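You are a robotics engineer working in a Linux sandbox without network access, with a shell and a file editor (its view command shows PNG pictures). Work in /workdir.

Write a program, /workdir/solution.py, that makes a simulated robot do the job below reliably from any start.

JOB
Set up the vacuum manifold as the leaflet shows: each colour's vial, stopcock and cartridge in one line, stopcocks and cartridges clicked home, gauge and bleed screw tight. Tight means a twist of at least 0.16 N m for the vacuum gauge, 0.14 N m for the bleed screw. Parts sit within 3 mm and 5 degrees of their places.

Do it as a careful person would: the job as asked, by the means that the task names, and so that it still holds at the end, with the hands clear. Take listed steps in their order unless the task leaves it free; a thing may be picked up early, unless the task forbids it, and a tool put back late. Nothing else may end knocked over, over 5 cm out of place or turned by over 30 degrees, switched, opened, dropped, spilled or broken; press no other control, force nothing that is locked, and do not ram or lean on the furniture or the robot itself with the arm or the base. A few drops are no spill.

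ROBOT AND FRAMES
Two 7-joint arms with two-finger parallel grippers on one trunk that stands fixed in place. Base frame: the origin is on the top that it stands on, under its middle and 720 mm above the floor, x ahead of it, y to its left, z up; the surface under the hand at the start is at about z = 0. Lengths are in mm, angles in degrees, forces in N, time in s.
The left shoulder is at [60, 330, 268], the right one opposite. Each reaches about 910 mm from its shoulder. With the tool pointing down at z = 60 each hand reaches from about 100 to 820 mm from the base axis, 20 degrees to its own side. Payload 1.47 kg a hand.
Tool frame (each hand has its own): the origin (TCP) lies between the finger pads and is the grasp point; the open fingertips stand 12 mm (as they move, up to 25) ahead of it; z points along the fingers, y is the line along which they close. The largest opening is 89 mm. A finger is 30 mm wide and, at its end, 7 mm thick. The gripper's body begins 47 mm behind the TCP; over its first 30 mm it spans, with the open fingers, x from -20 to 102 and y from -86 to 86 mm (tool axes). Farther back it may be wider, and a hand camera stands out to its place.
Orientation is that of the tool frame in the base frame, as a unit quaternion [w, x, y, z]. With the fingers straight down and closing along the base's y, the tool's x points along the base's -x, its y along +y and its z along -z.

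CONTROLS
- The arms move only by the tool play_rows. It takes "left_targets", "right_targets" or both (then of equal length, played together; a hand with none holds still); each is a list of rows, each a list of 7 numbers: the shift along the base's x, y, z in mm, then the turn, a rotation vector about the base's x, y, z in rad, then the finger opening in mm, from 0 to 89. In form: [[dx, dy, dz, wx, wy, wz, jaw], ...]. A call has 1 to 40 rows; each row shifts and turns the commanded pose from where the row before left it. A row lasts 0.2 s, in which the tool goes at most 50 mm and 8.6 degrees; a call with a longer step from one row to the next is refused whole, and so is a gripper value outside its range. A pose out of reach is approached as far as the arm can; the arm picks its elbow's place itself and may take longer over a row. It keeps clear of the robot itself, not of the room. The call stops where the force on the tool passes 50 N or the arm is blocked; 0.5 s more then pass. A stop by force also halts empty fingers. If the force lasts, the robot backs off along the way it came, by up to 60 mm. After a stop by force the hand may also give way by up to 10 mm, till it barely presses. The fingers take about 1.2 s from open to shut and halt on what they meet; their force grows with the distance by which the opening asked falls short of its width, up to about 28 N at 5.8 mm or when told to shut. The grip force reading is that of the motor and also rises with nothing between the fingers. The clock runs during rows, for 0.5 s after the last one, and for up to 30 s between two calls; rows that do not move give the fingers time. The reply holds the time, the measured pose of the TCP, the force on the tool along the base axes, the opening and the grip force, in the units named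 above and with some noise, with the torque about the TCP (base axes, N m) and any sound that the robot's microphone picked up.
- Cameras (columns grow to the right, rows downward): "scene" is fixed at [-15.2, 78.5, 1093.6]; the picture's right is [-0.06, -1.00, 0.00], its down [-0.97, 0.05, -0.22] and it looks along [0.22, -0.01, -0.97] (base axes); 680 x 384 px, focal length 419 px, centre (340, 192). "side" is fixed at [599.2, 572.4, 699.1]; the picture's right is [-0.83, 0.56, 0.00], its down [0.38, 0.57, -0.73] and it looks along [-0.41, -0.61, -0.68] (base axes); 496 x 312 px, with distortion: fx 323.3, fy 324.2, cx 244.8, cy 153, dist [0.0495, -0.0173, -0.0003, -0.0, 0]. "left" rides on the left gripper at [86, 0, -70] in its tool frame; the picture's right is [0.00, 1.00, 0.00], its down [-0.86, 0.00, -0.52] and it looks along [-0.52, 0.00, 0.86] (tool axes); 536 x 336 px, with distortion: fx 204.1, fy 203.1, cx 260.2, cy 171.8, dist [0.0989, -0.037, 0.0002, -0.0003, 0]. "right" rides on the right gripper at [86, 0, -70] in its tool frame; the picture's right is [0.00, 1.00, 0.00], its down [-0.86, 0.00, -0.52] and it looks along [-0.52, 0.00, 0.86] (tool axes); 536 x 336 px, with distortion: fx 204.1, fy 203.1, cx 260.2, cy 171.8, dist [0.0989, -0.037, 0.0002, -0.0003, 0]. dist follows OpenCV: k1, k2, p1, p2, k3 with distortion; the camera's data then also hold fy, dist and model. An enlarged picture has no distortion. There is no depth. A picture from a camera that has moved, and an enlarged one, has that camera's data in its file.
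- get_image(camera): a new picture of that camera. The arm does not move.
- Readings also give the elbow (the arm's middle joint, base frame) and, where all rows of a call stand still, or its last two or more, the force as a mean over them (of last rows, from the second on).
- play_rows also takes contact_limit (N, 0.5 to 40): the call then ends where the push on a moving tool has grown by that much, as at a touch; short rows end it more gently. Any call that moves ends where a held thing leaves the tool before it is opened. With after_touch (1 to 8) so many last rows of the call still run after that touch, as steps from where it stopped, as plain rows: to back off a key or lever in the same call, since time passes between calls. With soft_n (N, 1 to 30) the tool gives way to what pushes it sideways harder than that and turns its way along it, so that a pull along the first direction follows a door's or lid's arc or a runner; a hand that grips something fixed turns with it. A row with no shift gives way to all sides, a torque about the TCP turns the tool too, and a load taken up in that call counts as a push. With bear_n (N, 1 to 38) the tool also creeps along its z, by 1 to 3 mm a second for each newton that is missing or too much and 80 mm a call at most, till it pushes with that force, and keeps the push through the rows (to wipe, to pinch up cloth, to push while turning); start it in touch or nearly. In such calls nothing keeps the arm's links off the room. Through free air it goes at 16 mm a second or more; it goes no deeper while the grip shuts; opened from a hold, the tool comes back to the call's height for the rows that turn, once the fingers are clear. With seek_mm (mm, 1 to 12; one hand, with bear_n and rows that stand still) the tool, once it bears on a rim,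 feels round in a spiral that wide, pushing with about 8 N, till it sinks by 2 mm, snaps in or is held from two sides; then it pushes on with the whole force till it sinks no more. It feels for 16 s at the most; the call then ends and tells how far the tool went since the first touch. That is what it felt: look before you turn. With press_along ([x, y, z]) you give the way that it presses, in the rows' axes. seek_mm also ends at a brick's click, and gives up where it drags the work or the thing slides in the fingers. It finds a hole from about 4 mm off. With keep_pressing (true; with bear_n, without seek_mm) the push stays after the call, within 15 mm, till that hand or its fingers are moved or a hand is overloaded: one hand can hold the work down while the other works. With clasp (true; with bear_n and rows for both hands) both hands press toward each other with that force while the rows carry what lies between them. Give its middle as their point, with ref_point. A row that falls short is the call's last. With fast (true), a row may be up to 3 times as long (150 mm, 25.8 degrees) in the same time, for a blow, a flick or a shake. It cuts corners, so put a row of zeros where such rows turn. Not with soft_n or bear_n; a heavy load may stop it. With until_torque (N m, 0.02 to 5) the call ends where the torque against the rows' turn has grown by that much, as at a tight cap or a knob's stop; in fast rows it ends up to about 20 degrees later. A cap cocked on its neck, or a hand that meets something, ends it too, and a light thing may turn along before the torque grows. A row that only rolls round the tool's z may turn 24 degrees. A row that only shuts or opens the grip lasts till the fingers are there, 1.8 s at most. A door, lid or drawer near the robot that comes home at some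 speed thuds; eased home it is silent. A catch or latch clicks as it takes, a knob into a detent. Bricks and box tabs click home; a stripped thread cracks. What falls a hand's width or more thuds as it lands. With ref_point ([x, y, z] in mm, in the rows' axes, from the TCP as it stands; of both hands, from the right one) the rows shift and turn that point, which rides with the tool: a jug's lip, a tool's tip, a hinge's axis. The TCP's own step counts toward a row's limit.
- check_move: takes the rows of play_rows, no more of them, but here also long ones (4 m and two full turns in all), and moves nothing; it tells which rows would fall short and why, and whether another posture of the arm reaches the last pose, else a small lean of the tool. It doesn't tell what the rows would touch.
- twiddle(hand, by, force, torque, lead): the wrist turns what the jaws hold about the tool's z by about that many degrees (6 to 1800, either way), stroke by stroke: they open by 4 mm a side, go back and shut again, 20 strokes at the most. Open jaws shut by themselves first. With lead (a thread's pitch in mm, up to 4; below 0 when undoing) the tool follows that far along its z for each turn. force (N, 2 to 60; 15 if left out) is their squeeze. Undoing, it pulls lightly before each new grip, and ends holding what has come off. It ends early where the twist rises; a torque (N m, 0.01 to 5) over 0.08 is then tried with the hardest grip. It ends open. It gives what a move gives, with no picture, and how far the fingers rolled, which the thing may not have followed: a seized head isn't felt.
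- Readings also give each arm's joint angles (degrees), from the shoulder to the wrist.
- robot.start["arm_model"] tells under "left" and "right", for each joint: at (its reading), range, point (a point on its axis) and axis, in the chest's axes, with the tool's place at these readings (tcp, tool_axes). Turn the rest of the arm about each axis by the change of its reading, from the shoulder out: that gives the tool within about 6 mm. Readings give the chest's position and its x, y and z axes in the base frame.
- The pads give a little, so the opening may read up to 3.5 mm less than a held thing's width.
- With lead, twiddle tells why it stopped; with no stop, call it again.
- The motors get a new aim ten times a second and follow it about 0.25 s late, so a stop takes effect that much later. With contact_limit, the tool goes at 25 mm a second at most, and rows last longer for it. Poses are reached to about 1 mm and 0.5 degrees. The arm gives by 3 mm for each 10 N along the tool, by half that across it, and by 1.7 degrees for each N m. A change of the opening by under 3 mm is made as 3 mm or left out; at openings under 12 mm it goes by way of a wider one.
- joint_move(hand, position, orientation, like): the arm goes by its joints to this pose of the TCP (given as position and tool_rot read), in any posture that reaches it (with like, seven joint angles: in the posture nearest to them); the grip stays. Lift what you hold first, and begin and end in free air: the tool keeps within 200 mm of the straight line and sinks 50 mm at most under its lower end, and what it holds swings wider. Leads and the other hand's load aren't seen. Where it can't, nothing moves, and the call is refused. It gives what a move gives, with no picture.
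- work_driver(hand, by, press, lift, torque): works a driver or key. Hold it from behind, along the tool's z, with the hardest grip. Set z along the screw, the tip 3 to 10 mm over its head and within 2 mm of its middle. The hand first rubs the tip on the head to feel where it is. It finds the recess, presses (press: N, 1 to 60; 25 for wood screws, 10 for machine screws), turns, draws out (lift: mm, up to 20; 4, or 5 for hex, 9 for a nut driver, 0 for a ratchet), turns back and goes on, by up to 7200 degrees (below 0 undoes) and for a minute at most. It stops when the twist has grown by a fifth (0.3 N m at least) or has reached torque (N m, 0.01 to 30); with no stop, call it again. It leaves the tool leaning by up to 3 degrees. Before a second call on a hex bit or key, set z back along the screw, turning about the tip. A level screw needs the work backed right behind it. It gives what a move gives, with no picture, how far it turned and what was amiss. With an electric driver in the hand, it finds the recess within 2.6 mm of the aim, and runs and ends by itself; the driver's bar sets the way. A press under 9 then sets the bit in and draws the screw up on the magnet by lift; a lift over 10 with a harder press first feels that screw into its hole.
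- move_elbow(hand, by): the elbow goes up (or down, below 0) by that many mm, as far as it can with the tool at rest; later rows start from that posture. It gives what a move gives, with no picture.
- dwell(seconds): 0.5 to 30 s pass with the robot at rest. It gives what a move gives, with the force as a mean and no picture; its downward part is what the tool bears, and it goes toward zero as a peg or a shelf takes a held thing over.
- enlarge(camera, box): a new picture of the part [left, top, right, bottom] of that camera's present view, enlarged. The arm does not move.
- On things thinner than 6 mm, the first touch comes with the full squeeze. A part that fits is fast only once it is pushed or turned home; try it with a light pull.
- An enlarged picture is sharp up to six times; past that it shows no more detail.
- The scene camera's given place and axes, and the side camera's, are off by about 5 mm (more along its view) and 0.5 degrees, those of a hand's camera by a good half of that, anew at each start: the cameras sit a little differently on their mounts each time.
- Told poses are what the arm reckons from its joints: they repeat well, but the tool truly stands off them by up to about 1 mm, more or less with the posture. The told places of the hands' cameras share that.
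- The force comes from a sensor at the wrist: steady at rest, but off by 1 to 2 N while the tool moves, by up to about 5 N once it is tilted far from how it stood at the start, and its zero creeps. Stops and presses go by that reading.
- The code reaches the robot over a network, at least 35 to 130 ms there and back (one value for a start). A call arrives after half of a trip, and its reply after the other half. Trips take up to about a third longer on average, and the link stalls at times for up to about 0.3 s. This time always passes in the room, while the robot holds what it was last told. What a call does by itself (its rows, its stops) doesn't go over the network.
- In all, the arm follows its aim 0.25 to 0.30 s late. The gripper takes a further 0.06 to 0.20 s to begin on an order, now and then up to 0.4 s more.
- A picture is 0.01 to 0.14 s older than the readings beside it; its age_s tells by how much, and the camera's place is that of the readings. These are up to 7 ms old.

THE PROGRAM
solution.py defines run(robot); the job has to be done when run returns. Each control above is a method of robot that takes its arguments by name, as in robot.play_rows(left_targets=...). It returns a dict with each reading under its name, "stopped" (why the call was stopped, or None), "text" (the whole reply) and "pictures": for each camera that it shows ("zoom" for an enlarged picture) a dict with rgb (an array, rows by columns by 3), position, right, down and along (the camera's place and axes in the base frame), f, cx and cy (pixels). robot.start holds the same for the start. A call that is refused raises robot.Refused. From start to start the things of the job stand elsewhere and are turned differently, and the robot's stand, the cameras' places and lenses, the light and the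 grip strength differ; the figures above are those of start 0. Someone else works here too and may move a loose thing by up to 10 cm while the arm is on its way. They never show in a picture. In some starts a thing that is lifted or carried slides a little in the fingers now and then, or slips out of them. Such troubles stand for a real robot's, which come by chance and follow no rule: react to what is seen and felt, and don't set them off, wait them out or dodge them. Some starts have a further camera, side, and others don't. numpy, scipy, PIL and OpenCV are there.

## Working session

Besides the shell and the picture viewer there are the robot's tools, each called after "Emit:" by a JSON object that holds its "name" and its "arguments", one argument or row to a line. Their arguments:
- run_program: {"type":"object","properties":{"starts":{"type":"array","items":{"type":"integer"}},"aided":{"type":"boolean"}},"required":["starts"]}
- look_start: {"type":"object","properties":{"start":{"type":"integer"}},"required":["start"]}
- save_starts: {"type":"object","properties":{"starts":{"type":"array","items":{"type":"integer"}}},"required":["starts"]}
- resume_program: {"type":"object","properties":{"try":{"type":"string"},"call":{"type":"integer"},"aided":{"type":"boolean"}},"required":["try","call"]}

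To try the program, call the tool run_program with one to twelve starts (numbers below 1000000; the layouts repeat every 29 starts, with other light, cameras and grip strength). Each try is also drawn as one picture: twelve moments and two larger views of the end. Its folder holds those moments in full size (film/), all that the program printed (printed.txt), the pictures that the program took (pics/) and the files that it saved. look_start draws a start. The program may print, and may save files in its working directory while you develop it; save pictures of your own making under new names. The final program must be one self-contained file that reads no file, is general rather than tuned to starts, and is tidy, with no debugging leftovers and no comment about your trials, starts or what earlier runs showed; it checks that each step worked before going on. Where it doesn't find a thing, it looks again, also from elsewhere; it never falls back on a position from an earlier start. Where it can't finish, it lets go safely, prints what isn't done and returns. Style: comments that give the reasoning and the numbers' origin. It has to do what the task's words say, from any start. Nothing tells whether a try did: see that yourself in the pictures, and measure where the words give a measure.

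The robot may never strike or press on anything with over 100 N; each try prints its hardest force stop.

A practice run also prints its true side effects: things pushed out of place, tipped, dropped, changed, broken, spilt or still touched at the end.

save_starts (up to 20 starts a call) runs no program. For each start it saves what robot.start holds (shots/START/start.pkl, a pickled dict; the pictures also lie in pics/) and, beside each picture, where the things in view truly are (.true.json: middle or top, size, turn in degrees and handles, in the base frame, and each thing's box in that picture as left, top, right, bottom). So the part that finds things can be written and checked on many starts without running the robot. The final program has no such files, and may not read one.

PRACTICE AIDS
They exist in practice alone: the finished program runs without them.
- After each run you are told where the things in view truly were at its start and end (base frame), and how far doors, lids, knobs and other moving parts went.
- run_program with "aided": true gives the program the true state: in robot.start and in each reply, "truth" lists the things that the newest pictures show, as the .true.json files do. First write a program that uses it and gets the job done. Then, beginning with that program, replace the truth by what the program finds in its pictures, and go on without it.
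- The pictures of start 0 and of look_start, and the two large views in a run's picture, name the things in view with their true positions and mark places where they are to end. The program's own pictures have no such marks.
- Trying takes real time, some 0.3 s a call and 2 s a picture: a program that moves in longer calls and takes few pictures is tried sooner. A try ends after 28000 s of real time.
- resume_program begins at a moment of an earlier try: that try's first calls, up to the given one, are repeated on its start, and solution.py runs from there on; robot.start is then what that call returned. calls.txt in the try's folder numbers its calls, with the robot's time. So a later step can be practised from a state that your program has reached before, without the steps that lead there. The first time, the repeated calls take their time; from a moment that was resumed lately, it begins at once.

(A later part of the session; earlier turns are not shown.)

```bash
cd /workdir && cat dev/src/05_scout.py
```

```text
# ---------------------------------------------------------------------------------------------
# Finding things
# ---------------------------------------------------------------------------------------------

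BENCH = ((-60, 700), (-760, 820))       # the part of the bench that the arms can reach, x and y
SURE = 0.5                              # a fit to the wrong patch seldom meets half its edges
IN_RING = 0.37                          # an empty ring meets under a third of a vial's


def turned_copies(pose, axis, angles, about=(0, 0, 0)):
    """The pose turned by each angle round an axis in the base frame, through a point of its own."""
    pivot = place(pose, about)
    return [frame(pivot) @ frame(axes=turn(axis, a)) @ frame(-pivot) @ pose for a in angles]


class Scout:
    """Keeps the room's things up to date from the hand cameras."""

    def __init__(self, room, arms):
        self.room, self.arms = room, arms
        self.tank = Thing("tank", TANK)
        self.holders = [Thing("fittings holder", FITTINGS_HOLDER), Thing("vial holder", VIAL_HOLDER)]
        self.leaflets = [Thing("leaflet", LEAFLET) for _ in range(2)]
        self.wall = Thing("wall", Shape(Solid((0, 300), (-1500, 1500), (0, 1500))))
        self.lid = Part("lid")
        self.parts = ([Part(kind, c) for kind in ("vial", "stopcock", "cartridge") for c in COLOURS]
                      + [Part("gauge"), Part("bleed")])
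        self.home = set()       # the parts that have been set in
        room.things += [self.wall, self.tank, self.lid, *self.holders, *self.leaflets, *self.parts]

    def loose(self):
        return [p for p in self.parts if p not in self.home and all(p is not a.load for a in self.arms)]

    def seat(self, part, spin):
        """The part's pose when it is home."""
        return self.tank.pose @ frame(part.line + part.seat * Z, turn(Z, spin))

    def screens(self):
        """What is known well enough to count on its hiding what lies behind it."""
        return [t for t in dict.fromkeys((self.tank, self.lid, *self.holders, *self.home)) if t.pose is not None]

    # -- in pictures

    def find_line(self, thing, views):
        """The tank or the lid, from any two of its coloured places at the right distance."""
        floors = [0] if thing is self.tank else [LID_HEIGHT] if thing in self.home else [0, LID_HEIGHT + 3]
        found = []
        for view, floor in itertools.product(views, floors):
            heights = dict.fromkeys(COLOURS, RING_HEIGHT if thing is self.tank else floor + PORT_HEIGHT - 4)
            for part in self.home if thing is self.tank or floor else ():       # these stand on its places
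                if part.colour:
                    heights[part.colour] = max(heights[part.colour], part.seat + part.spot)
            spots = [(LINE[c], view.at_height(ray, heights[c]) * (1, 1, 0)) for c in COLOURS for ray in view.patches(c)]
            poses = []
            for (a, p), (b, q) in itertools.combinations(spots, 2):
                if a[0] < b[0] and abs(norm(q - p) / (b[0] - a[0]) - 1) < 0.15:
                    axes = axes_along(Z, q - p)
                    poses.append(frame(((p + q) - axes @ (a + b)) / 2 + floor * Z, axes))
            found += [fit([view], thing.shape, pose, LEVEL, screens=self.home) for pose in poses[:40]]
        score, pose = max(found, key=lambda f: f[0], default=(0, None))
        note('find_line', thing.name, score, pose)  # DEV
        return pose if score > 0.4 else None

    def find_furniture(self, views):
        """The leaflets by their bright lower edges, the fittings holder by its outline."""
        holder, feet, plates = self.holders[0], [], []
        foot = Solid((-1, 1), (-210, 210), (0, 0))
        for view in views:
            for pose in view.outlines(foot, "white", ((380, 800), (-1150, 750)), 4, range(-12, 13, 2), 6,
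                                      lambda normal: normal[0] < 0):
                face = pose @ frame(axes=turn(Z, -90) @ turn(X, LEAFLET_SLOPE))
                along = [shifted(face, face[:3, 0] * k) for k in range(-120, 121, 15)]
                feet.append(fit([view], LEAFLET, along, LEVEL, reaches=(10, 8, 5, 3))[1])
            for pose in view.outlines(holder.shape.solids[0], "dark", BENCH, 4, range(0, 180, 5), 4):
                plates += turned_copies(pose, Z, (0, 90, 180, 270))
        feet = [fit(views, LEAFLET, pose, LEVEL, reaches=(8, 5, 3)) for pose in feet]
        for leaflet in self.leaflets:
            score, pose = max(feet, key=lambda f: f[0], default=(0, None))
            if score > 0.08:
                leaflet.pose = pose
                feet = [f for f in feet if abs(f[1][1, 3] - pose[1, 3]) > 400]
            note('leaflet', score, pose)  # DEV
        # The leaflets are tents, 193 mm deep, that stand against the wall.
        self.wall.pose = frame(X * (min([t.pose[0, 3] for t in self.leaflets if t.pose is not None] + [510]) + 180))
        if plates:
            score, pose = fit(views, holder.shape, plates, LEVEL, reaches=(8, 8, 5, 3, 2))
            holder.pose = pose if score > 0.25 else holder.pose
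            note('holder', score, pose)  # DEV

    def floors(self, view, ray):
        """The heights that a part seen along this ray may rest on; none if the ray ends out of
        reach, on a leaflet, on the wall or on the robot."""
        way = np.linspace(view.eye, view.at_height(ray, 12), 100)
        if min(norm((way[-1] - arm.shoulder)[:2]) for arm in self.arms) > 760:
            return []
        for thing in self.leaflets + self.room.things[:5]:
            if thing.pose is not None and thing.distance(way).min() < -4:
                return []
        tops = [(self.holders[0], 16), (self.holders[1], 25), (self.tank, RING_HEIGHT), (self.lid, 14)]
        heights = [(t, t.pose[2, 3] + top) for t, top in tops if t.pose is not None]
        return [0] + [h for t, h in heights if t.distance(view.at_height(ray, h - 2)) < 0]

    def resting(self, part, spot_at, floors):
        """For each way to rest, the poses to try; spot_at gives the spot's place for its height."""
        for (axes, height), floor in itertools.product(part.rests, floors):
            if floor + height >= 0:
                spot = floor + height + axes[2, 2] * part.spot
                if abs(axes[2, 2]) < 0.9 or part.kind == "stopcock":
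                    yield [frame(spot_at(spot) - part.spot * a[:, 2], a)
                           for a in (turn(Z, yaw) @ axes for yaw in range(0, 360, 30))]
                else:       # seen from above, a patch's middle tells its height only roughly
                    yield [frame([*spot_at(spot + k)[:2], floor + height], axes) for k in (-9, -3, 3, 9)]

    def rays(self, part, view):
        """Rays to whatever might be this part."""
        if part.colour:
            return view.patches(part.colour)
        corners = [view.at_height(view.ray(c), 0)[:2] for c in itertools.product(*zip((0, 0), view.size))]
        area = np.clip(np.array([np.min(corners, 0), np.max(corners, 0)]).T, *np.array(BENCH).T[..., None])
        if np.diff(area).min() < 50:
            return []
        top = part.shape.solids[-1]
        rounds = view.outlines(top, "any", area, 1.25, count=int(np.prod(np.diff(area)) / 5e4) + 4)
        rays = [unit(place(pose, top.middle) - view.eye) for pose in rounds]
        if part.kind == "gauge":    # on its side it shows its brass stem, 20 mm from the drum's middle
            rays += [unit(view.at_height(ray, 20) + turn(Z, yaw) @ X * 20 - view.eye)
                     for ray in view.patches("yellow") for yaw in range(0, 360, 30)
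                     if feature(view.sample(view.pixel(view.at_height(ray, 20) + turn(Z, yaw) @ X * 17)[None, None]),
                                "dark") > feature(np.median(view.rgb[::8, ::8], (0, 1)), "dark") + 3]
        return rays

    def sightings(self, part, views):
        """Where the part may rest, best first: a merit, the pose, and the line of sight to it."""
        found = []
        for k, view in enumerate(views):
            for ray in self.rays(part, view):
                for poses in self.resting(part, lambda height: view.at_height(ray, height), self.floors(view, ray)):
                    score, pose = fit([view], part.shape, poses, LEVEL, reaches=(6, 5, 3, 1.5))
                    found.append((score, pose, k))
        rated = []
        for score, pose, k in found:
            # Only the right way to rest puts the part in the same place in another view too.
            support = max([s for s, other, j in found if j != k and norm(other[:3, 3] - pose[:3, 3]) < 7] + [0])
            spot = place(pose, part.spot * Z)
            rated.append((score + 0.5 * support, pose,
                          spot + np.arange(-60, 200, 3.0)[:, None] * unit(views[k].eye - spot)))
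        best = []
        for sighting in sorted(rated, key=lambda r: -r[0]):
            if len(best) < 8 and all(norm(place(sighting[1] - b[1], part.shape.middle)) > 20 for b in best):
                best.append(sighting)
        return best

    def find_leads(self, parts, views):
        """Give each part the likeliest resting poses that the views suggest, best first.

        A patch in a picture is one thing only, so parts that look alike are sought together, and
        the part with the clearest lead claims its patch first.
        """
        rivals = {p: self.sightings(p, views) for p in self.loose() if p.colour in [q.colour for q in parts]}
        taken = [t for t in (self.tank, self.lid, *self.home) if t.pose is not None]
        while rivals:
            ranked = {part: sorted([(merit - 0.5 * any(self.explains(t, part, way) for t in taken), pose)
                                    for merit, pose, way in seen] + [(0, None)] * 2, key=lambda r: -r[0])
                      for part, seen in rivals.items()}
            part = max(ranked, key=lambda p: 2 * ranked[p][0][0] - ranked[p][1][0])
            part.leads = [pose for merit, pose in ranked[part][:3] if merit > 0.3]
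            taken += [Thing(part.name, part.shape, pose) for pose in part.leads[:1]]
            note('leads', part.name, [(round(float(m), 2), place(p, part.shape.middle).round().tolist()) for m, p in ranked[part][:3] if p is not None])  # DEV
            del rivals[part]

    @staticmethod
    def explains(thing, part, way):
        """Whether this line of sight meets the thing where it might be mistaken for the part."""
        if norm(way - thing.middle).min() > thing.shape.radius + 5:
            return False
        local = place(inverse(thing.pose), way)
        return any(s.distance(local).min() < 3 for s in thing.shape.solids
                   if not part.colour or s.look == part.colour)

    def spots(self, part, views):
        """Where the part's spot may be: where both views' rays meet, or where either sees it rest."""
        if not part.colour:
            return [place(s[1], part.spot * Z) for view in views for s in self.sightings(part, [view])[:2]]
        (a, b), found = views, []
        for u, v in itertools.product(a.patches(part.colour), b.patches(part.colour)):
            (s, t), *_ = np.linalg.lstsq(np.c_[u, -v], b.eye - a.eye, rcond=None)
            spot = (a.eye + s * u + b.eye + t * v) / 2
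            if norm(a.eye + s * u - spot) < 4 and -5 < spot[2] < 200:
                found.append(spot)
        return found

    def fit_at(self, part, spot, views):
        """The score and the pose of the part with its spot about here, however it lies."""
        slants = [turn(Z, yaw) @ turn(X, slope) for slope in range(0, 181, 30)
                  for yaw in range(0, 360, 30 if slope % 180 else 360)]
        rolls = range(0, 360, 60 if part.kind == "stopcock" else 360)
        poses = [frame(spot - axes[:, 2] * part.spot, axes @ turn(Z, roll)) for axes in slants for roll in rolls]
        screens = self.screens()
        score, pose = fit(views, part.shape, poses, screens=screens)
        if place(pose, part.skin)[:, 2].min() < -4:     # nothing lies in the bench
            score = 0
        else:
            spot = place(pose, part.spot * Z)
        # A plain rest, where it agrees, is the more exact: the bench's height is known.
        floors = self.floors(views[0], unit(spot - views[0].eye)) or [0]
        poses = sum(self.resting(part, lambda height: np.r_[spot[:2], height], floors), [])
        rest_score, rest = fit(views, part.shape, poses, LEVEL, screens=screens)
        note('  fit_at', part.name, score, pose, rest_score, rest)  # DEV
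        agrees = angle(rest[:3, 2], pose[:3, 2]) < 12 and norm(place(rest, part.spot * Z) - spot) < 3.5
        if agrees or rest_score > score - 0.06:
            return max(score, rest_score), rest
        if part.kind == "stopcock":
            # A lever that is out of sight would suit any picture, but it can't be in the bench.
            rolled = [p for p in turned_copies(pose, pose[:3, 2], range(0, 360, 15))
                      if place(p, (11, 0, 16))[2] > 1]
            pose = fit(views, part.shape, rolled or [pose], screens=screens, reaches=(2, 2, 1.2))[1]
        return score, pose

    def fit_in_ring(self, vial, views):
        """The score and the pose of a vial in its ring, about which it can lean by 10 degrees."""
        seat = self.seat(vial, 0)
        poses = [seat] + [turned_copies(seat, turn(Z, yaw) @ X, [7], vial.shape.middle)[0] for yaw in range(0, 360, 60)]
        score, pose = fit(views, vial.shape, poses, (0.7, 0.7, 0.5, 8, 8, 1), screens=self.screens(), reaches=(3, 3, 2, 1.2))
        note('in_ring', vial.name, score, pose, error(vial, pose))  # DEV
        return score, pose

    def locate(self, part, views):
        """The part's pose from two views; None unless it suits them better than any look-alike."""
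        known = [t for t in (self.tank, self.lid, *self.home) if t.pose is not None]
        rivals = [p for p in self.loose() if p is not part and p.colour == part.colour]
        found = []
        for spot in self.spots(part, views):
            score, pose = self.fit_at(part, spot, views)
            ways = [spot + np.arange(-15, 15, 3.0)[:, None] * unit(v.eye - spot) for v in views]
            twice = any(all(self.explains(t, part, way) for way in ways) for t in known)
            found.append((score - 0.2 * twice, score, pose, spot))
        for merit, score, pose, spot in sorted(found, key=lambda f: -f[0]):
            others = [self.fit_at(rival, spot, views)[0] for rival in rivals] if merit > SURE else []
            note('locate', part.name, merit, pose, 'rivals', np.array(others), error(part, pose))  # DEV
            if merit > SURE and score > max(others, default=0):
                return pose
        if part.kind == "vial":     # its band and its ring make one patch, which misleads the search above
            score, pose = self.fit_in_ring(part, views)
            if score > IN_RING:
                return pose
        return None

    def track(self, thing, views, stray=LEVEL, least=SURE):
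        """Correct a pose that is nearly known; says whether the thing is still there."""
        poses = [shifted(thing.pose, step) for step in (0 * X, 5 * X, -5 * X, 5 * Y, -5 * Y)]
        score, pose = fit(views, thing.shape, poses, stray, screens=self.screens())
        note('track', thing.name, score, pose, 'moved', norm(place(pose, thing.shape.middle) - thing.middle), error(thing, pose))  # DEV
        if score > least:
            thing.pose = pose
        return score > least

    def calibrate(self, views):
        """Find how each hand camera truly sits, from the tank's rings seen from all round.

        The unknowns are each camera's shift and turn, the tank's place, and for each view a
        small shift of its own for the arm's error. Their spreads are those stated for the robot.
        """
        cameras, tank = [arm.camera for arm in self.arms], self.tank
        spreads = np.r_[np.tile(np.r_[3, 3, 4, np.radians([0.35] * 3)], 2), 30, 30, 1, [0.5] * 3 * len(views)]
        total = np.zeros(len(spreads))
        for reach in (12, 10, 8, 5, 3, 2, 1.2, 1.2):
            normal, pull = np.diag(spreads ** -2.0), -total / spreads ** 2
            for k, view in enumerate(views):
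                own = slice(15 + 3 * k, 18 + 3 * k)
                _, points, across, offset, sure, step, _ = find_edges(
                    view, TANK, shifted(tank.pose, total[own])[None], reach)
                slope, c, axes = np.zeros((len(points), len(spreads))), 6 * cameras.index(view.camera), view.pose[:3, :3]
                slope[:, c:c + 6] = -np.c_[across @ axes, np.cross(points - view.eye, across) @ axes]
                slope[:, 12:15] = np.c_[across[:, :2], np.cross(points - tank.middle, across)[:, 2]]
                slope[:, own] = across
                weight = sure ** 2 / (1 + (offset / (2 * step)) ** 2) ** 2 / (2 * step) ** 2
                normal += slope.T @ (weight[:, None] * slope)
                pull += slope.T @ (weight * offset)
            move = np.linalg.solve(normal, pull)
            total += move
            for camera, m in zip(cameras, move[:12].reshape(2, 6)):
                camera.correction = camera.correction @ frame(m[:3], Rotation.from_rotvec(m[3:]).as_matrix())
            tank.pose = frame(tank.pose[:3, 3] + (*move[12:14], 0), turn(Z, np.degrees(move[14])) @ tank.pose[:3, :3])
        note('calib', total[:3], np.degrees(total[3:6]), total[6:9], np.degrees(total[9:12]), tank.pose, total[15:])  # DEV

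    # -- with the arms

    def go_and_see(self, arm, point, wish=lambda tool, sight: 0, through=(), reach=260, slant=25):
        """Bring the arm's camera to where it sees the point well; says whether it could.

        wish adds a cost for a tool pose and for the line from the point to the camera, which is
        best slant degrees off the upright. The point stays within 32 degrees of the tool's z, where
        the fingers never hide it.
        """
        options, now = [], arm.pose
        for yaw, lean, inward, aside in itertools.product(range(0, 360, 30), (0, 22, -18, -36), (6, 32), (-25, 0, 25)):
            axes = pointing_down(yaw, lean)
            sight = -axes @ unit([-np.tan(np.radians(inward)), np.tan(np.radians(aside)), 1])
            tool = frame(point + reach * sight - axes @ CAMERA_PLACE, axes)
            cost = wish(tool, sight) + abs(lean) / 50 + abs(angle(sight, Z) - slant) / 40
            if cost < np.inf and angle(sight, Z) < slant + 23:
                effort = norm(tool[:3, 3] - now[:3, 3]) / 500 + angle(axes[:, 0], now[:3, 0]) / 150
                options.append((cost + effort, cost, tool, sight))
        usable, outline = [], arm.outline()
        for _, cost, tool, sight in sorted(options, key=lambda o: o[0]):
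            way = point + np.arange(20, reach, 10.0)[:, None] * sight
            sight_gap, points = self.room.distance(way, through).min(), place(tool, outline)
            if sight_gap > 2 and points[:, 2].min() > 110 and self.room.distance(points, (arm.load,)).min() > 18:
                q = arm.posture(tool)
                if q is not None:
                    cost += max(22 - sight_gap, 0) / 6 + arm.strain(q) + 0.4 * np.abs(q - arm.joints).max()
                    usable.append((cost, q, way))
            if len(usable) == 24:
                break
        for _, q, way in sorted(usable, key=lambda u: u[0])[:4]:
            try:
                if arm.other.clearance_from(way) < 70 and not arm.other.load:
                    arm.other.park()
                arm.travel(q)
                return True
            except NoWay:
                continue
        return False

    def overview(self, arm, y, yaw):
        """A wide view from over the leaflet's height; the camera looks across the bench's middle."""
        toward_camera = pointing_down(yaw)[:, 0]
        for draw in (0, 0.3, 0.6):      # nearer to the easy spot in front of the arm, if need be
            spot = (1 - draw) * (np.array([350, y, 435]) + 80 * toward_camera) + draw * (arm.shoulder + (340, 0, 160))
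            q = arm.posture(frame(spot, pointing_down(yaw)))
            if q is not None:
                try:
                    if arm.other.clearance_from(spot[None]) < 250 and not arm.other.load:
                        arm.other.park()
                    arm.travel(q)
                    break
                except NoWay:
                    continue
        return arm.camera.panorama()

    def overviews(self, round_):
        """Two wide views by each free hand. Each round takes them from other places."""
        middle = 0 if self.tank.pose is None else self.tank.pose[1, 3] - 55
        spread, yaws = ((240, (180, 0)), (400, (150, 30)), (120, (230, 310)))[round_ % 3]
        return [self.overview(arm, middle + arm.side * spread, yaw)
                for yaw in yaws for arm in self.arms if not arm.load]

    def survey(self):
        """Find everything and calibrate the cameras; says whether the tank was found."""
        views = []
        for round_ in range(3):
            views += self.overviews(round_)
            self.tank.pose = self.find_line(self.tank, views)
            if self.tank.pose is not None:
                break
        else:
            return False
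        self.find_furniture(views)
        self.lid.pose = self.find_line(self.lid, views)
        close, rings = [], place(self.tank.pose, (0, -6, RING_HEIGHT))
        for arm in self.arms:
            # A camera's offset turns with the hand, so it shows between views of unlike heading.
            headings = [X, -X]
            for _ in range(4):
                def new_heading(tool, sight):
                    steep = abs(sight @ self.tank.pose[:3, 1]) < 0.35      # over the long walls
                    return 2 * (not steep) - min(angle(tool[:3, 0], h) for h in headings) / 15
                if self.go_and_see(arm, rings, new_heading, (self.tank,), 230):
                    close.append(arm.camera.look(rings, 190))
                    headings.append(arm.pose[:3, 0])
        self.calibrate(views + close)
        self.find_furniture(views)
        self.lid.pose = self.find_line(self.lid, views)
        self.take_stock(views)
        return True

    def take_stock(self, views):
        """Put each loose part where the wide views suggest, and the vials' holder under them."""
        self.find_leads(self.loose(), views)
        for part in self.loose():
            part.pose = part.leads[0] if part.leads else None
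        feet = [p.pose[:3, 3] for p in self.loose() if p.kind == "vial" and p.pose is not None and p.pose[2, 2] > 0.9]
        if len(feet) > 1:
            holder, axes = self.holders[1], axes_along(Z, np.linalg.svd(feet - np.mean(feet, 0))[2][0])
            poses = [frame(np.mean(feet, 0) * (1, 1, 0) + k * axes[:, 0], axes) for k in (0, -23, 23)]
            holder.pose = max((fit([v], holder.shape, poses, LEVEL) for v in views), key=lambda f: f[0])[1]
            note('vial holder', holder.pose, poses[0])  # DEV

    def close_views(self, arm, point, through, span=150):
        """Two views of a point, at least 28 degrees apart so that they tell its height."""
        views = []

        def apart(tool, sight):
            return np.inf if any(angle(sight, v.eye - point) < 28 for v in views) else 0

        for _ in range(2):
            for eye in (arm, arm.other):
                if not eye.load and self.go_and_see(eye, point, apart, through):
                    views.append(eye.camera.look(point, span))
                    break
        return views

    def examine(self, part, arm):
        """Find the part exactly: where it was last, then round there, then on the whole bench."""
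        for round_ in range(4):
            guesses = ([part.pose] if part.pose is not None else []) + part.leads
            visited = []
            while guesses and len(visited) < 4:
                part.pose = guesses.pop(0)
                point = part.middle
                if any(norm(point - v) < 25 for v in visited):
                    continue
                visited.append(point)
                views = self.close_views(arm, point, (part,), 260 if part is self.lid else 150)
                if len(views) < 2:
                    continue
                pose = self.find_line(part, views) if part is self.lid else self.locate(part, views)
                if pose is not None:
                    part.pose, part.leads = pose, []
                    self.check_neighbours(part, views)
                    return
                # It may have been moved by a hand's width or have rolled, so look wider from here.
                wide = views[-1].camera.look(point, 420)
                guesses = self.guesses(part, [wide]) + guesses
            part.pose = None
            if round_ < 3:
                part.leads = self.guesses(part, self.overviews(round_))
        raise Setback(f"the {part.name} can't be found")

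    def guesses(self, part, views):
        if part is self.lid:
            return [pose for pose in [self.find_line(part, views)] if pose is not None]
        self.find_leads([part], views)
        return part.leads[:2]

    def check_neighbours(self, part, views):
        """The fingers pass within millimetres of what lies next to the part, so refit that too."""
        for thing in self.loose() + self.holders:
            if thing is part or thing.pose is None or thing.distance(part.middle) > part.shape.radius + 45:
                continue
            if thing in self.holders:
                self.track(thing, views, (3, 3, 0.05, 0.05, 0.05, 1), 0.25)
            elif all(v.shows(thing.middle) for v in views):
                pose = self.locate(thing, views)
                thing.pose = thing.pose if pose is None else pose


    # -- the manifold, and what a hand holds

    def follow(self, arm, point):
        """Correct the manifold's pose from where the arm is; it is loose, and may have been moved."""
        top = self.lid if self.lid in self.home else self.tank
        before = top.pose
        if not self.track(top, [arm.camera.look(point, 170)], least=0.3):
            for round_ in range(4):
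                pose = self.find_line(top, self.overviews(round_ - 1) if round_ else [arm.camera.panorama()])
                if pose is not None:
                    top.pose = pose
                    break
            else:
                raise Setback(f"the {top.name} can't be found")
            before = None
        self.tank.pose = levelled(top.pose, 0)
        for part in self.home:
            part.pose = self.seat(part, part.spins[0])
        if before is None or norm(place(top.pose @ inverse(before), point) - point) > 8:
            raise Setback("the manifold has moved")

    def fit_grip(self, arm, views):
        """Correct the held part's pose in the hand; gives how far its ends were off, or None.

        Between flat pads it can only slide along them and swivel about the line of closing. One
        view tells little along its own line of sight, so that way it is then left as it is.
        """
        part, tool = arm.load, arm.pose
        pose = tool @ arm.grip
        axes = axes_along(views[0].eye - place(pose, part.shape.middle), tool[:3, 1])
        single = len(views) == 1 and part is not self.lid
        stray = (1, 6, 0.2, 10, 1, 1) if single else (1.5, 6, 6, 10, 3, 3)
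        poses = [shifted(p, k * axes[:, 1]) for k in (0, -5, 5)
                 for p in turned_copies(pose, tool[:3, 1], (0, -12, 12, -25, 25), part.stem + part.length * Z)]
        if part.kind == "stopcock" and not single:
            poses += turned_copies(pose, pose[:3, 2], (-40, -25, -12, 12, 25, 40))
        screens = self.screens()
        score, found = fit(views, part.shape, pose, stray, axes, screens, (3, 2, 1.2))
        other_score, other = fit(views, part.shape, poses, stray, axes, screens)
        if other_score > score + 0.08:
            score, found = other_score, other
        if len(part.spins) > 1:     # a round part shows no turn about its axis
            found = frame(found[:3, 3], axes_along(found[:3, 2], pose[:3, 0]))
        ends = np.array([(0, 0, 0), (0, 0, part.length)])
        note('fit_grip', part.name, len(views), score, 'tip,top moved', place(inverse(tool) @ found, ends) - place(arm.grip, ends), 'grip', inverse(tool) @ found, error(part, found))  # DEV
        if score < 0.33:
            return None
        arm.grip = inverse(tool) @ found
        return norm(place(found, ends) - place(pose, ends)).max()

    def look_at_load(self, eye, arm):
        return eye.camera.look(place(arm.pose @ arm.grip, arm.load.shape.middle), 2 * arm.load.shape.radius + 45)

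    def check_grip(self, arm):
        """See how the part sits in the hand. If it has slid, the other camera gives the depth."""
        own = self.look_at_load(arm, arm)
        moved = self.fit_grip(arm, [own])
        if moved is None or (moved > 2.5 and arm.load is not self.lid):
            point = place(arm.pose @ arm.grip, 6 * Z)

            def from_behind(tool, sight):
                """Square to the own camera's sight, and between the fingers."""
                hidden = hand_shape(arm.gap)[0].distance(
                    place(inverse(arm.pose), point + np.arange(5, 200, 5)[:, None] * sight)).min() < 2
                return np.inf if hidden else 3 * (abs(sight @ unit(own.eye - point)) + abs(sight @ arm.pose[:3, 1]))

            if self.go_and_see(arm.other, point, from_behind, reach=290, slant=50):
                moved = self.fit_grip(arm, [self.look_at_load(eye, arm) for eye in (arm, arm.other)])
                arm.other.park()
        if moved is None:
            raise Setback(f"the {arm.load.name} isn't seen in the hand")
```

```bash
cd /workdir && cat dev/src/02_shapes.py dev/src/03_vision.py
```

```text
# ---------------------------------------------------------------------------------------------
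# Shapes
# ---------------------------------------------------------------------------------------------

COLOURS = ("red", "yellow", "green", "blue")
LOOKS = COLOURS + ("white", "dark", "any")      # how a solid stands out from what is behind it

# Which stretch of a rim shows as an edge: where it bounds the solid's outline, where it faces
# the camera (a painted band's end), or wherever it is in sight (a face unlike its sides).
OUTLINE, NEAR, WHOLE = range(3)


class Solid:
    """A box, or a cylinder along z, in its thing's frame."""

    def __init__(self, x, y, z, look=None, rims=(OUTLINE, OUTLINE), round_=False, clear=False):
        low, high = np.array([x, y, z], float).T
        self.middle, self.half = (low + high) / 2, (high - low) / 2
        self.look, self.rims, self.round, self.clear = look, rims, round_, clear

    def distance(self, points):
        """Signed distance from the surface, below 0 inside."""
        q = np.abs(points - self.middle)
        if self.round:
            q = np.stack([np.hypot(q[..., 0], q[..., 1]), q[..., 2]], -1) - self.half[1:]
        else:
            q = q - self.half
        return norm(np.maximum(q, 0)) + np.minimum(q.max(-1), 0)

    def crossing(self, points, rays):
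        """Where each line enters and leaves; 0.3 mm is shaved off so that own edges miss."""
        p, half = points - self.middle, np.maximum(self.half - 0.3, 1e-3)
        rays = np.where(np.abs(rays) < 1e-6, 1e-6, rays)
        ends = (-half - p) / rays, (half - p) / rays
        enter, leave = np.minimum(*ends).max(-1), np.maximum(*ends).min(-1)
        if self.round:
            a = (rays[:, :2] ** 2).sum(1)
            b = (p[:, :2] * rays[:, :2]).sum(1) / a
            chord = np.sqrt(np.maximum(b * b - ((p[:, :2] ** 2).sum(1) - half[0] ** 2) / a, 0))
            enter, leave = np.maximum(enter, -b - chord), np.minimum(leave, -b + chord)
        return enter, leave

    def surface(self, spacing):
        counts = np.ceil(2 * self.half / spacing).astype(int) + 1
        grid = np.array(list(itertools.product(*[np.linspace(-1, 1, n) for n in counts])))
        grid = grid[np.abs(grid).max(1) > 0.999]
        if self.round:
            grid[:, :2] = unit(grid[:, :2]) * np.abs(grid[:, :2]).max(1, keepdims=True)
        return self.middle + grid * self.half

    def edges(self):
        """Edge samples: point, tangent, the two faces' normals, the outward way, the rule."""
        def spread(half):
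            count = int(np.clip(half / 2, 1, 10))
            return (np.arange(count) + 0.5) / count * 2 * half - half

        def around(count):
            return [turn(Z, 360 * k / count)[:, 0] for k in range(count)]

        if self.round:
            radius, half = self.half[1:]
            walls = [(r * radius, r) for r in around(int(np.clip(2 * radius, 6, 30)))]
            posts = [(r * radius, turn(Z, -7.5) @ r, turn(Z, 7.5) @ r) for r in around(24)]
        else:
            half, sides = self.half[2], [X, Y, -X, -Y]
            walls = [(n * self.half + t * s, n) for n, t in zip(sides, sides[1:] + sides)
                     for s in spread(abs(t @ self.half))]
            posts = [((a + b) * self.half, a, b) for a, b in zip(sides, sides[1:] + sides)]
        for end, rule in zip((-Z, Z), self.rims):
            for point, normal in walls if rule is not None else ():
                out = {OUTLINE: normal + end, NEAR: end, WHOLE: normal}[rule]
                yield self.middle + point + end * half, np.cross(Z, normal), normal, end, out, rule
        for point, a, b in posts if half > 1.5 else ():
            for s in spread(half):
                yield self.middle + point + s * Z, Z, a, b, a + b, OUTLINE


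def cylinder(radius, z, look=None, rims=(OUTLINE, OUTLINE), at=(0, 0), clear=False):
    x, y = ((c - radius, c + radius) for c in at)
    return Solid(x, y, z, look, rims, True, clear)


class Shape:
    """Solids that move as one."""

    def __init__(self, *solids):
        self.solids = solids
        corners = np.array([s.middle + k * s.half for s in solids for k in (-1, 1)])
        self.middle = (corners.min(0) + corners.max(0)) / 2
        self.radius = norm(corners.max(0) - self.middle)
        rows = [(*e, LOOKS.index(s.look)) for s in solids if s.look for e in s.edges()]
        self.edges = [np.array(column) for column in zip(*rows)]

    def distance(self, points):
        return np.min([s.distance(points) for s in self.solids], 0)

    def surface(self, spacing):
        return np.concatenate([s.surface(spacing) for s in self.solids])

    def hides(self, points, rays, looks):
        """No edge shows behind a solid, nor in front of one of its own colour."""
        hidden = np.zeros(len(points), bool)
        for solid in self.solids:
            if not solid.clear:
                enter, leave = solid.crossing(points, rays)
                alike = solid.look in COLOURS and looks == LOOKS.index(solid.look)
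                hidden |= (enter < leave) & ((leave > 0) | alike)
        return hidden


class Thing:
    def __init__(self, name, shape, pose=None):
        self.name, self.shape, self.pose = name, shape, pose

    @property
    def middle(self):
        return place(self.pose, self.shape.middle)

    def distance(self, points):
        return self.shape.distance(place(inverse(self.pose), points))


# All sizes below were measured in pictures. The tank and the lid share one frame: x runs from the
# gauge's end to the bleed screw's, y toward the handle, and the places lie in one line 6 mm off
# the middle, 42 mm apart.
LINE = {name: np.array([42.0 * k - 105, -6, 0])
        for k, name in enumerate(("gauge",) + COLOURS + ("bleed",))}
RING_HEIGHT = 41
LID_HEIGHT = 86         # the tank is 92 high and the lid's skirt sinks 6 into it
PORT_HEIGHT = 25        # over the lid's underside

TANK = Shape(
    *[Solid((-122, 122), y, (0, 92), clear=True) for y in ((-38, -35), (35, 38))],
    *[Solid(x, (-38, 38), (0, 92), clear=True) for x in ((-122, -119), (119, 122))],
    Solid((-92, 92), (-29, 17), (0, RING_HEIGHT)),
    *[cylinder(16, (RING_HEIGHT,) * 2, c, (None, WHOLE), LINE[c][:2]) for c in COLOURS])
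LID = Shape(
    Solid((-118, 118), (-34, 34), (0, 6)),
    Solid((-125, 125), (-41, 41), (6, 14), "white", (None, OUTLINE)),
    Solid((-19, 19), (26, 36), (14, 38)),
    cylinder(8.8, (16, PORT_HEIGHT), "yellow", at=LINE["gauge"][:2]),
    cylinder(7.4, (16, PORT_HEIGHT), "dark", at=LINE["bleed"][:2]),
    *[cylinder(7.2, (15, PORT_HEIGHT - 1), c, at=LINE[c][:2]) for c in COLOURS])
FITTINGS_HOLDER = Shape(
    Solid((-95, 95), (-85, 85), (0, 16), "dark"),
    *[cylinder(r, (16, 16), "dark", (None, WHOLE), (x, y)) for x, y, r in
      [(-40, -62, 5.4), (40, -62, 3.8)] + [(x, y, 2.6) for x in (-69, -23, 23, 69) for y in (0, 55)]])
VIAL_HOLDER = Shape(Solid((-95, 95), (-20, 20), (0, 25), "dark"))
# A leaflet's frame lies in its face, with x along the foot and y up the slope.
LEAFLET = Shape(Solid((-210, 210), (0, 298), (0, 0), "white", (None, WHOLE)),
                Solid((-215, 215), (0, 303), (-130, 0), clear=True))
LEAFLET_SLOPE = 63


class Part(Thing):
    """A part that is set in. Its frame starts at its lower tip, with z up its axis.

    length: from tip to top.
    spot:   how far up the axis the patch lies by which it is noticed in a picture.
    rests:  the ways it can rest: its axes, and the tip's height (below 0 where it is in a hole).
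    grips:  the stretches of the axis that are fit to be held, each with its width.
    head:   how far the fingers reach over its top when they set it in.
    seat:   the tip's height over the bench when it is home.
    mouth:  how far above that the tip meets its hole.
    inside: a light push takes the tip to below this height over the seat, unless it is on the rim.
    spins:  the turns about its axis, in the tank's frame, that the leaflet allows.
    """

    def __init__(self, kind, colour=None):
        self.kind, self.colour = kind, colour
        self.line = LINE.get(colour or kind, np.zeros(3))
        self.stem = np.zeros(3)         # a point on the line along which it is held
        self.spins = range(0, 360, 15)
        self.leads = []                 # where else it may be, if it isn't at its pose
        upright, upside_down = np.eye(3), turn(X, 180)
        if kind == "vial":
            shape = Shape(cylinder(7.8, (0, 20), clear=True),
                          cylinder(7.9, (20, 43), "any", (None, None), clear=True),
                          cylinder(8.3, (43.2, 69.2), colour, (NEAR, NEAR)),
                          cylinder(7.9, (72, 74), "any", (None, WHOLE), clear=True))
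            self.length, self.spot, self.head = 74, 59, 17
            self.rests = [(upright, 5), (turn(X, 90), 8)]
            self.grips = [(5, 74, 16)]
            self.seat, self.mouth, self.inside = 8, 33, 3
        elif kind == "stopcock":
            shape = Shape(cylinder(2, (0.4, 7), colour, (OUTLINE, None)),
                          cylinder(6.5, (7, 28), colour),
                          Solid((6.5, 9), (-2.5, 2.5), (11, 17)),
                          Solid((9.5, 11.7), (-1.8, 1.8), (8.6, 24.2), "white"))
            self.length, self.spot, self.head = 28, 16.5, 10
            # It rolls until the lever meets the bench, 20 degrees below the level.
            self.rests = [(turn(X, 90) @ turn(Z, roll), 6.5) for roll in (-20, 200)] + [(upright, -7)]
            self.grips = [(7, 28, 18)]
            self.seat, self.mouth, self.inside = 104, 7, 4
            self.spins = [-90]          # the lever, along x, faces away from the lid's handle
        elif kind == "cartridge":
            shape = Shape(cylinder(1.8, (0.4, 7), "white", (OUTLINE, None)),
                          cylinder(5, (7, 12)),
                          cylinder(7.75, (12, 35), "white", (None, None)),
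                          cylinder(8.1, (35.2, 66.5), colour, (NEAR, NEAR)),
                          cylinder(7.75, (67, 70.5)),
                          cylinder(10.5, (70.5, 73), "white"))
            self.length, self.spot, self.head = 73, 51, 15
            self.rests = [(turn(X, 87.3), 7.2), (upside_down, 73), (upright, -8)]
            self.grips = [(13, 70, 16), (70.5, 73, 21)]
            self.seat, self.mouth, self.inside = 125, 7, 4
        elif kind == "gauge":
            shape = Shape(cylinder(4.5, (0, 9), "yellow", (OUTLINE, None)),
                          cylinder(8.7, (8.4, 17), "yellow", (OUTLINE, None)),
                          cylinder(19.9, (17.5, 36), "dark"),
                          cylinder(18.3, (36, 36.4), "white", (None, WHOLE)))
            self.length, self.spot, self.head = 37, 32, 13
            self.rests = [(upright, 0), (turn(X, 90), 20), (upside_down, 37), (upright, -8)]
            self.grips = [(9, 16, 18), (19, 36, 40)]
            self.seat, self.mouth, self.inside = 103.5, 7.5, 5.5
        elif kind == "bleed":
            shape = Shape(cylinder(3.2, (0.4, 10), "any", (OUTLINE, None)),
                          cylinder(7.7, (9.4, 17), "any", (WHOLE, None)),
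                          cylinder(11.8, (16.6, 29.5), "any", (WHOLE, WHOLE)))
            self.length, self.spot, self.head = 30, 26, 11
            self.rests = [(upright, 0), (turn(X, 90), 12), (turn(X, 63), 3), (upside_down, 30), (upright, -8)]
            self.grips = [(10, 16.5, 16), (17, 30, 24)]
            self.seat, self.mouth, self.inside = 103.5, 7.5, 6.3
        else:       # the lid, which is held by its handle
            shape, self.stem = LID, 31 * Y
            self.length, self.spot, self.head = 38, 21, 17
            self.rests = [(upright, 0)]
            self.grips = [(15, 38, 10)]
            self.seat, self.mouth, self.inside = LID_HEIGHT, 6, 3
            self.spins = [0]
        self.skin = shape.surface(5 if kind == "lid" else 2)
        titles = {"gauge": "vacuum gauge", "bleed": "bleed screw", "lid": "manifold lid"}
        super().__init__(titles.get(kind, f"{colour} {kind}"), shape)

# ---------------------------------------------------------------------------------------------
# Pictures, and fitting shapes to them
# ---------------------------------------------------------------------------------------------

def feature(rgb, look):
    """How much each pixel has this look, scaled so that a sure edge steps by about 1 or more."""
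    r, g, b = rgb[..., 0], rgb[..., 1], rgb[..., 2]
    if look == "white":
        return np.log(np.minimum(np.minimum(r, g), b) + 12) / 0.12
    if look == "dark":
        return np.log(g + 12) / -0.12
    if look == "any":
        # Bare steel may match the bench in brightness, yet differ from it in tint.
        return (np.log(g + 12) + 1j * np.log((b + 12) / (r + 12))) / 0.05
    excess = {"red": lambda: (r - np.maximum(g, b) - 0.6 * np.abs(g - b)) / (r + 15) / 0.45,
              "yellow": lambda: (np.minimum(r, g) - b) / (np.maximum(r, g) + 15) / 0.5,
              "green": lambda: (g - np.maximum(r, b)) / (g + 15) / 0.35,
              "blue": lambda: (b - np.maximum(r, g)) / (b + 15) / 0.45}[look]()
    return 3 * np.clip(excess, 0, 1)


class View:
    """An enlarged picture, which has no distortion, or several from one spot joined into one."""

    def __init__(self, pictures, camera):
        first = pictures[0]
        self.camera, self.f = camera, first["f"]
        self.hands = camera.arm.bodies() + camera.arm.other.bodies()     # as they stood just then
        self.told = frame(first["position"], Rotation.from_matrix(
            np.array([first["right"], first["down"], first["along"]]).T).as_matrix())
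        # Each picture's corners, in pixels of the first one and from the optical axis.
        spans = [(np.array([(0, 0), p["rgb"].shape[1::-1]]) - (p["cx"], p["cy"])) * self.f / p["f"]
                 for p in pictures]
        self.centre = -np.min(spans, (0, 1))
        self.size = tuple(np.round(np.max(spans, (0, 1)) + self.centre).astype(int))
        self.rgb = np.full((*self.size[::-1], 3), np.median(first["rgb"], (0, 1)), np.float32)
        for picture, span in zip(pictures, spans):
            scale = self.f / picture["f"]
            warp = np.c_[np.eye(2) * scale, span[0] + self.centre + (scale - 1) / 2]
            cv2.warpAffine(picture["rgb"].astype(np.float32), warp, self.size, self.rgb,
                           borderMode=cv2.BORDER_TRANSPARENT)
        self.rgb = cv2.GaussianBlur(self.rgb, (0, 0), 0.7) * camera.balance(self.rgb)

    @property
    def pose(self):
        return self.told @ self.camera.correction

    @property
    def eye(self):
        return self.pose[:3, 3]

    def pixel(self, points):
        p = place(inverse(self.pose), points)
        return self.f * p[..., :2] / np.maximum(p[..., 2:], 1) + self.centre - 0.5

    def shows(self, points):
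        uv = self.pixel(points)
        return ((uv > 2) & (uv < np.array(self.size) - 3)).all(-1)

    def ray(self, pixel):
        return self.pose[:3, :3] @ unit([*(np.asarray(pixel) + 0.5 - self.centre), self.f])

    def at_height(self, ray, height):
        return self.eye + ray * (height - self.eye[2]) / min(ray[2], -1e-3)

    def sample(self, uv):
        uv = uv.astype(np.float32)      # OpenCV takes under 32768 rows at a time
        return np.concatenate([cv2.remap(self.rgb, uv[k:k + 30000], None, cv2.INTER_LINEAR,
                                         borderMode=cv2.BORDER_REPLICATE)
                               for k in range(0, len(uv), 30000)])

    def patches(self, colour):
        """Rays to the patches of a colour that have the size of a part, a port or a ring."""
        mask = (feature(self.rgb, colour) > 1.4).astype(np.uint8)
        _, _, stats, centres = cv2.connectedComponentsWithStats(mask)
        rays = []
        for area, centre in zip(stats[1:, 4], centres[1:]):
            ray = self.ray(centre)
            depth = (self.at_height(ray, 20) - self.eye) @ self.pose[:3, 2]
            if ray[2] < -0.3 and 50 < area * (depth / self.f) ** 2 < 2500:
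                rays.append(ray)
        return rays

    def outlines(self, solid, look, area, cell, yaws=(0,), count=6, sides=None):
        """Level poses at which the solid's upper rim matches edges best, by a matched filter."""
        height = solid.middle[2] + solid.half[2]
        x, y = (np.arange(low, high, cell) for low, high in area)
        ground = np.stack([*np.meshgrid(x, y, indexing="ij"), np.full((len(x), len(y)), height)], -1)
        level = feature(cv2.GaussianBlur(self.sample(self.pixel(ground)), (0, 0), 0.8), look)
        # Slopes as complex numbers; squared, they lose their sign, for rims of no known contrast.
        power = 2 if look == "any" else 1
        slopes = [2 * (np.gradient(c, axis=0) + 1j * np.gradient(c, axis=1))
                  for c in (level.real, level.imag)]
        field = sum(s ** power for s in slopes)
        field = field / (np.abs(field) + 0.5) * self.shows(ground)
        flat = Solid(*[(-h, h) for h in solid.half], rims=(None, WHOLE), round_=solid.round)
        rim = [(e[0], e[2]) for e in flat.edges() if e[5] == WHOLE and (sides is None or sides(e[2]))]
        reach = int(norm(solid.half[:2]) / cell) + 2
        best, heading = np.zeros((2, len(x), len(y)))
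        for yaw in yaws:
            kernel = np.zeros((2 * reach + 1,) * 2, complex)
            for point, normal in rim:
                i, j = np.round((turn(Z, yaw) @ point)[:2] / cell).astype(int) + reach
                kernel[i, j] += complex(*(turn(Z, yaw) @ -normal)[:2]) ** power / len(rim)
            match = sum(cv2.filter2D(np.float32(part(field)), -1, np.float32(part(kernel)),
                                     borderType=cv2.BORDER_CONSTANT) for part in (np.real, np.imag))
            heading[match > best] = yaw
            best = np.maximum(best, match)
        poses = []
        for _ in range(count):
            i, j = np.unravel_index(best.argmax(), best.shape)
            if best[i, j] < 0.2:
                break
            poses.append(frame([x[i], y[j], 0], turn(Z, heading[i, j])))
            best[max(i - reach // 2, 0):i + reach // 2, max(j - reach // 2, 0):j + reach // 2] = 0
        return poses


def find_edges(view, shape, poses, reach, screens=()):
    """Look for the shape's edges within reach of where each pose puts them.

    Gives, for each edge sample in sight: the pose's number, the point, the way across the edge,
    how far that way the picture's edge lies (mm), how sure it is (0 to 1), and the search's step.
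    Last come the pose numbers of the samples that the screens hide or the picture misses.
    """
    points, tangents, face_a, face_b, outward, rules, looks = shape.edges
    axes, origins = poses[:, :3, :3], poses[:, :3, 3]
    eyes = np.einsum("hji,hj->hi", axes, view.eye - origins)
    a, b = (eyes @ n.T > (points * n).sum(1) for n in (face_a, face_b))
    h, i = np.nonzero(np.choose(rules, [a ^ b, a, a | b]))
    rays = unit(eyes[h] - points[i])
    world = np.einsum("nij,nj->ni", axes[h], points[i]) + origins[h]
    colours = np.where(rules[i] == NEAR, -1, looks[i])      # a band's end shows against any background
    bare, seen = ~shape.hides(points[i], rays, colours), view.shows(world)
    for screen in (*screens, *view.hands):
        aside = norm(np.cross(screen.middle - origins[0], unit(view.eye - origins[0])))
        if screen.shape is not shape and aside < screen.shape.radius + 2 * shape.radius:
            local = inverse(screen.pose)
            seen &= ~screen.shape.hides(place(local, world), unit(view.eye - world) @ local[:3, :3].T, colours)
    missed, seen = h[bare & ~seen], bare & seen
    h, i, rays, world = h[seen], i[seen], rays[seen], world[seen]
    if not len(h):
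        return h, world, world, *np.zeros((3, 0)), missed
    across = unit(np.cross(tangents[i], rays))
    across *= np.sign((across * outward[i]).sum(1))[:, None]
    across = np.einsum("nij,nj->ni", axes[h], across)
    uv = view.pixel(world)
    per_mm = view.pixel(world + across) - uv
    step = np.maximum(reach / 4, 1.1 / np.maximum(norm(per_mm), 0.1))
    rgb = view.sample(uv[:, None] + np.arange(-5, 6)[:, None] * (per_mm * step[:, None])[:, None])
    drop = np.zeros((len(h), 9))
    for k in np.unique(looks[i]):
        level = feature(rgb[looks[i] == k], LOOKS[k])
        change = level[:, :-2] - level[:, 2:]
        drop[looks[i] == k] = np.abs(change) if LOOKS[k] == "any" else np.maximum(change, 0)
    # Take the nearest clear peak, so that a strong edge close by doesn't draw a faint one away.
    offsets = np.arange(-4, 5)
    padded = np.pad(drop, ((0, 0), (1, 1)))
    peaks = (drop >= padded[:, :-2]) & (drop >= padded[:, 2:])
    pick = (peaks * np.tanh(drop / 1.5) * (1 - 0.03 * offsets ** 2)).argmax(1)
    left, peak, right = (padded[np.arange(len(h)), pick + k] for k in range(3))
    fine = 0.5 * (right - left) / np.maximum(2 * peak - left - right, 1e-6)
    return h, world, across, (offsets[pick] + fine) * step, np.minimum(peak, 1), step, missed


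FREE = (30, 30, 30, 40, 40, 40)             # how far a fit may stray: mm along, degrees round x, y, z
LEVEL = (30, 30, 0.05, 0.05, 0.05, 40)      # for what rests on the table


def fit(views, shape, poses, stray=FREE, axes=np.eye(3), screens=(), reaches=(5, 5, 3, 2, 1.2)):
    """Move all these poses till the shape's edges lie on the pictures'; gives (score, pose).

    The score is the share of the edges that are met. stray is meant along and round axes.
    """
    poses = np.array(poses, float).reshape(-1, 4, 4)
    both = np.kron(np.eye(2), axes)
    prior = both @ np.diag(np.r_[stray[:3], np.radians(stray[3:])] ** -2.0) @ both.T
    strayed = np.zeros((len(poses), 6))
    for stage, reach in enumerate((*reaches, 1.2)):
        count = len(poses)
        middles = poses[:, :3, :3] @ shape.middle + poses[:, :3, 3]
        h, points, across, offset, sure, step, missed = map(
            np.concatenate, zip(*[find_edges(v, shape, poses, reach, screens) for v in views]))
        met = sure ** 2 / (1 + (offset / np.maximum(step, 0.65)) ** 4)
        # A pose that leaves few edges in sight is marked down, or it would win too easily.
        score = np.bincount(h, met, count) / (
            np.bincount(h, minlength=count) + 0.25 * np.bincount(missed, minlength=count) + 3 * len(views))
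        if stage == len(reaches):
            return score.max(), poses[score.argmax()]
        # Neighbouring samples err alike, so each counts as good to a few steps only.
        weight = sure ** 2 / (1 + (offset / (2 * step)) ** 2) ** 2 / (2 * step) ** 2
        slope = np.c_[across, np.cross(points - middles[h], across)]
        sums = np.zeros((count, 6, 7))
        np.add.at(sums, h, (weight[:, None] * slope)[:, :, None] * np.c_[slope, offset][:, None])
        move = np.linalg.solve(sums[:, :, :6] + prior, sums[:, :, 6:] - prior @ strayed[..., None])[..., 0]
        strayed += move
        poses[:, :3, :3] = Rotation.from_rotvec(move[:, 3:]).as_matrix() @ poses[:, :3, :3]
        poses[:, :3, 3] = middles + move[:, :3] - poses[:, :3, :3] @ shape.middle
        if stage >= 1:      # carry only the better half on
            keep = np.argsort(-score)[:max(4, count // 2)]
            poses, strayed = poses[keep], strayed[keep]
```

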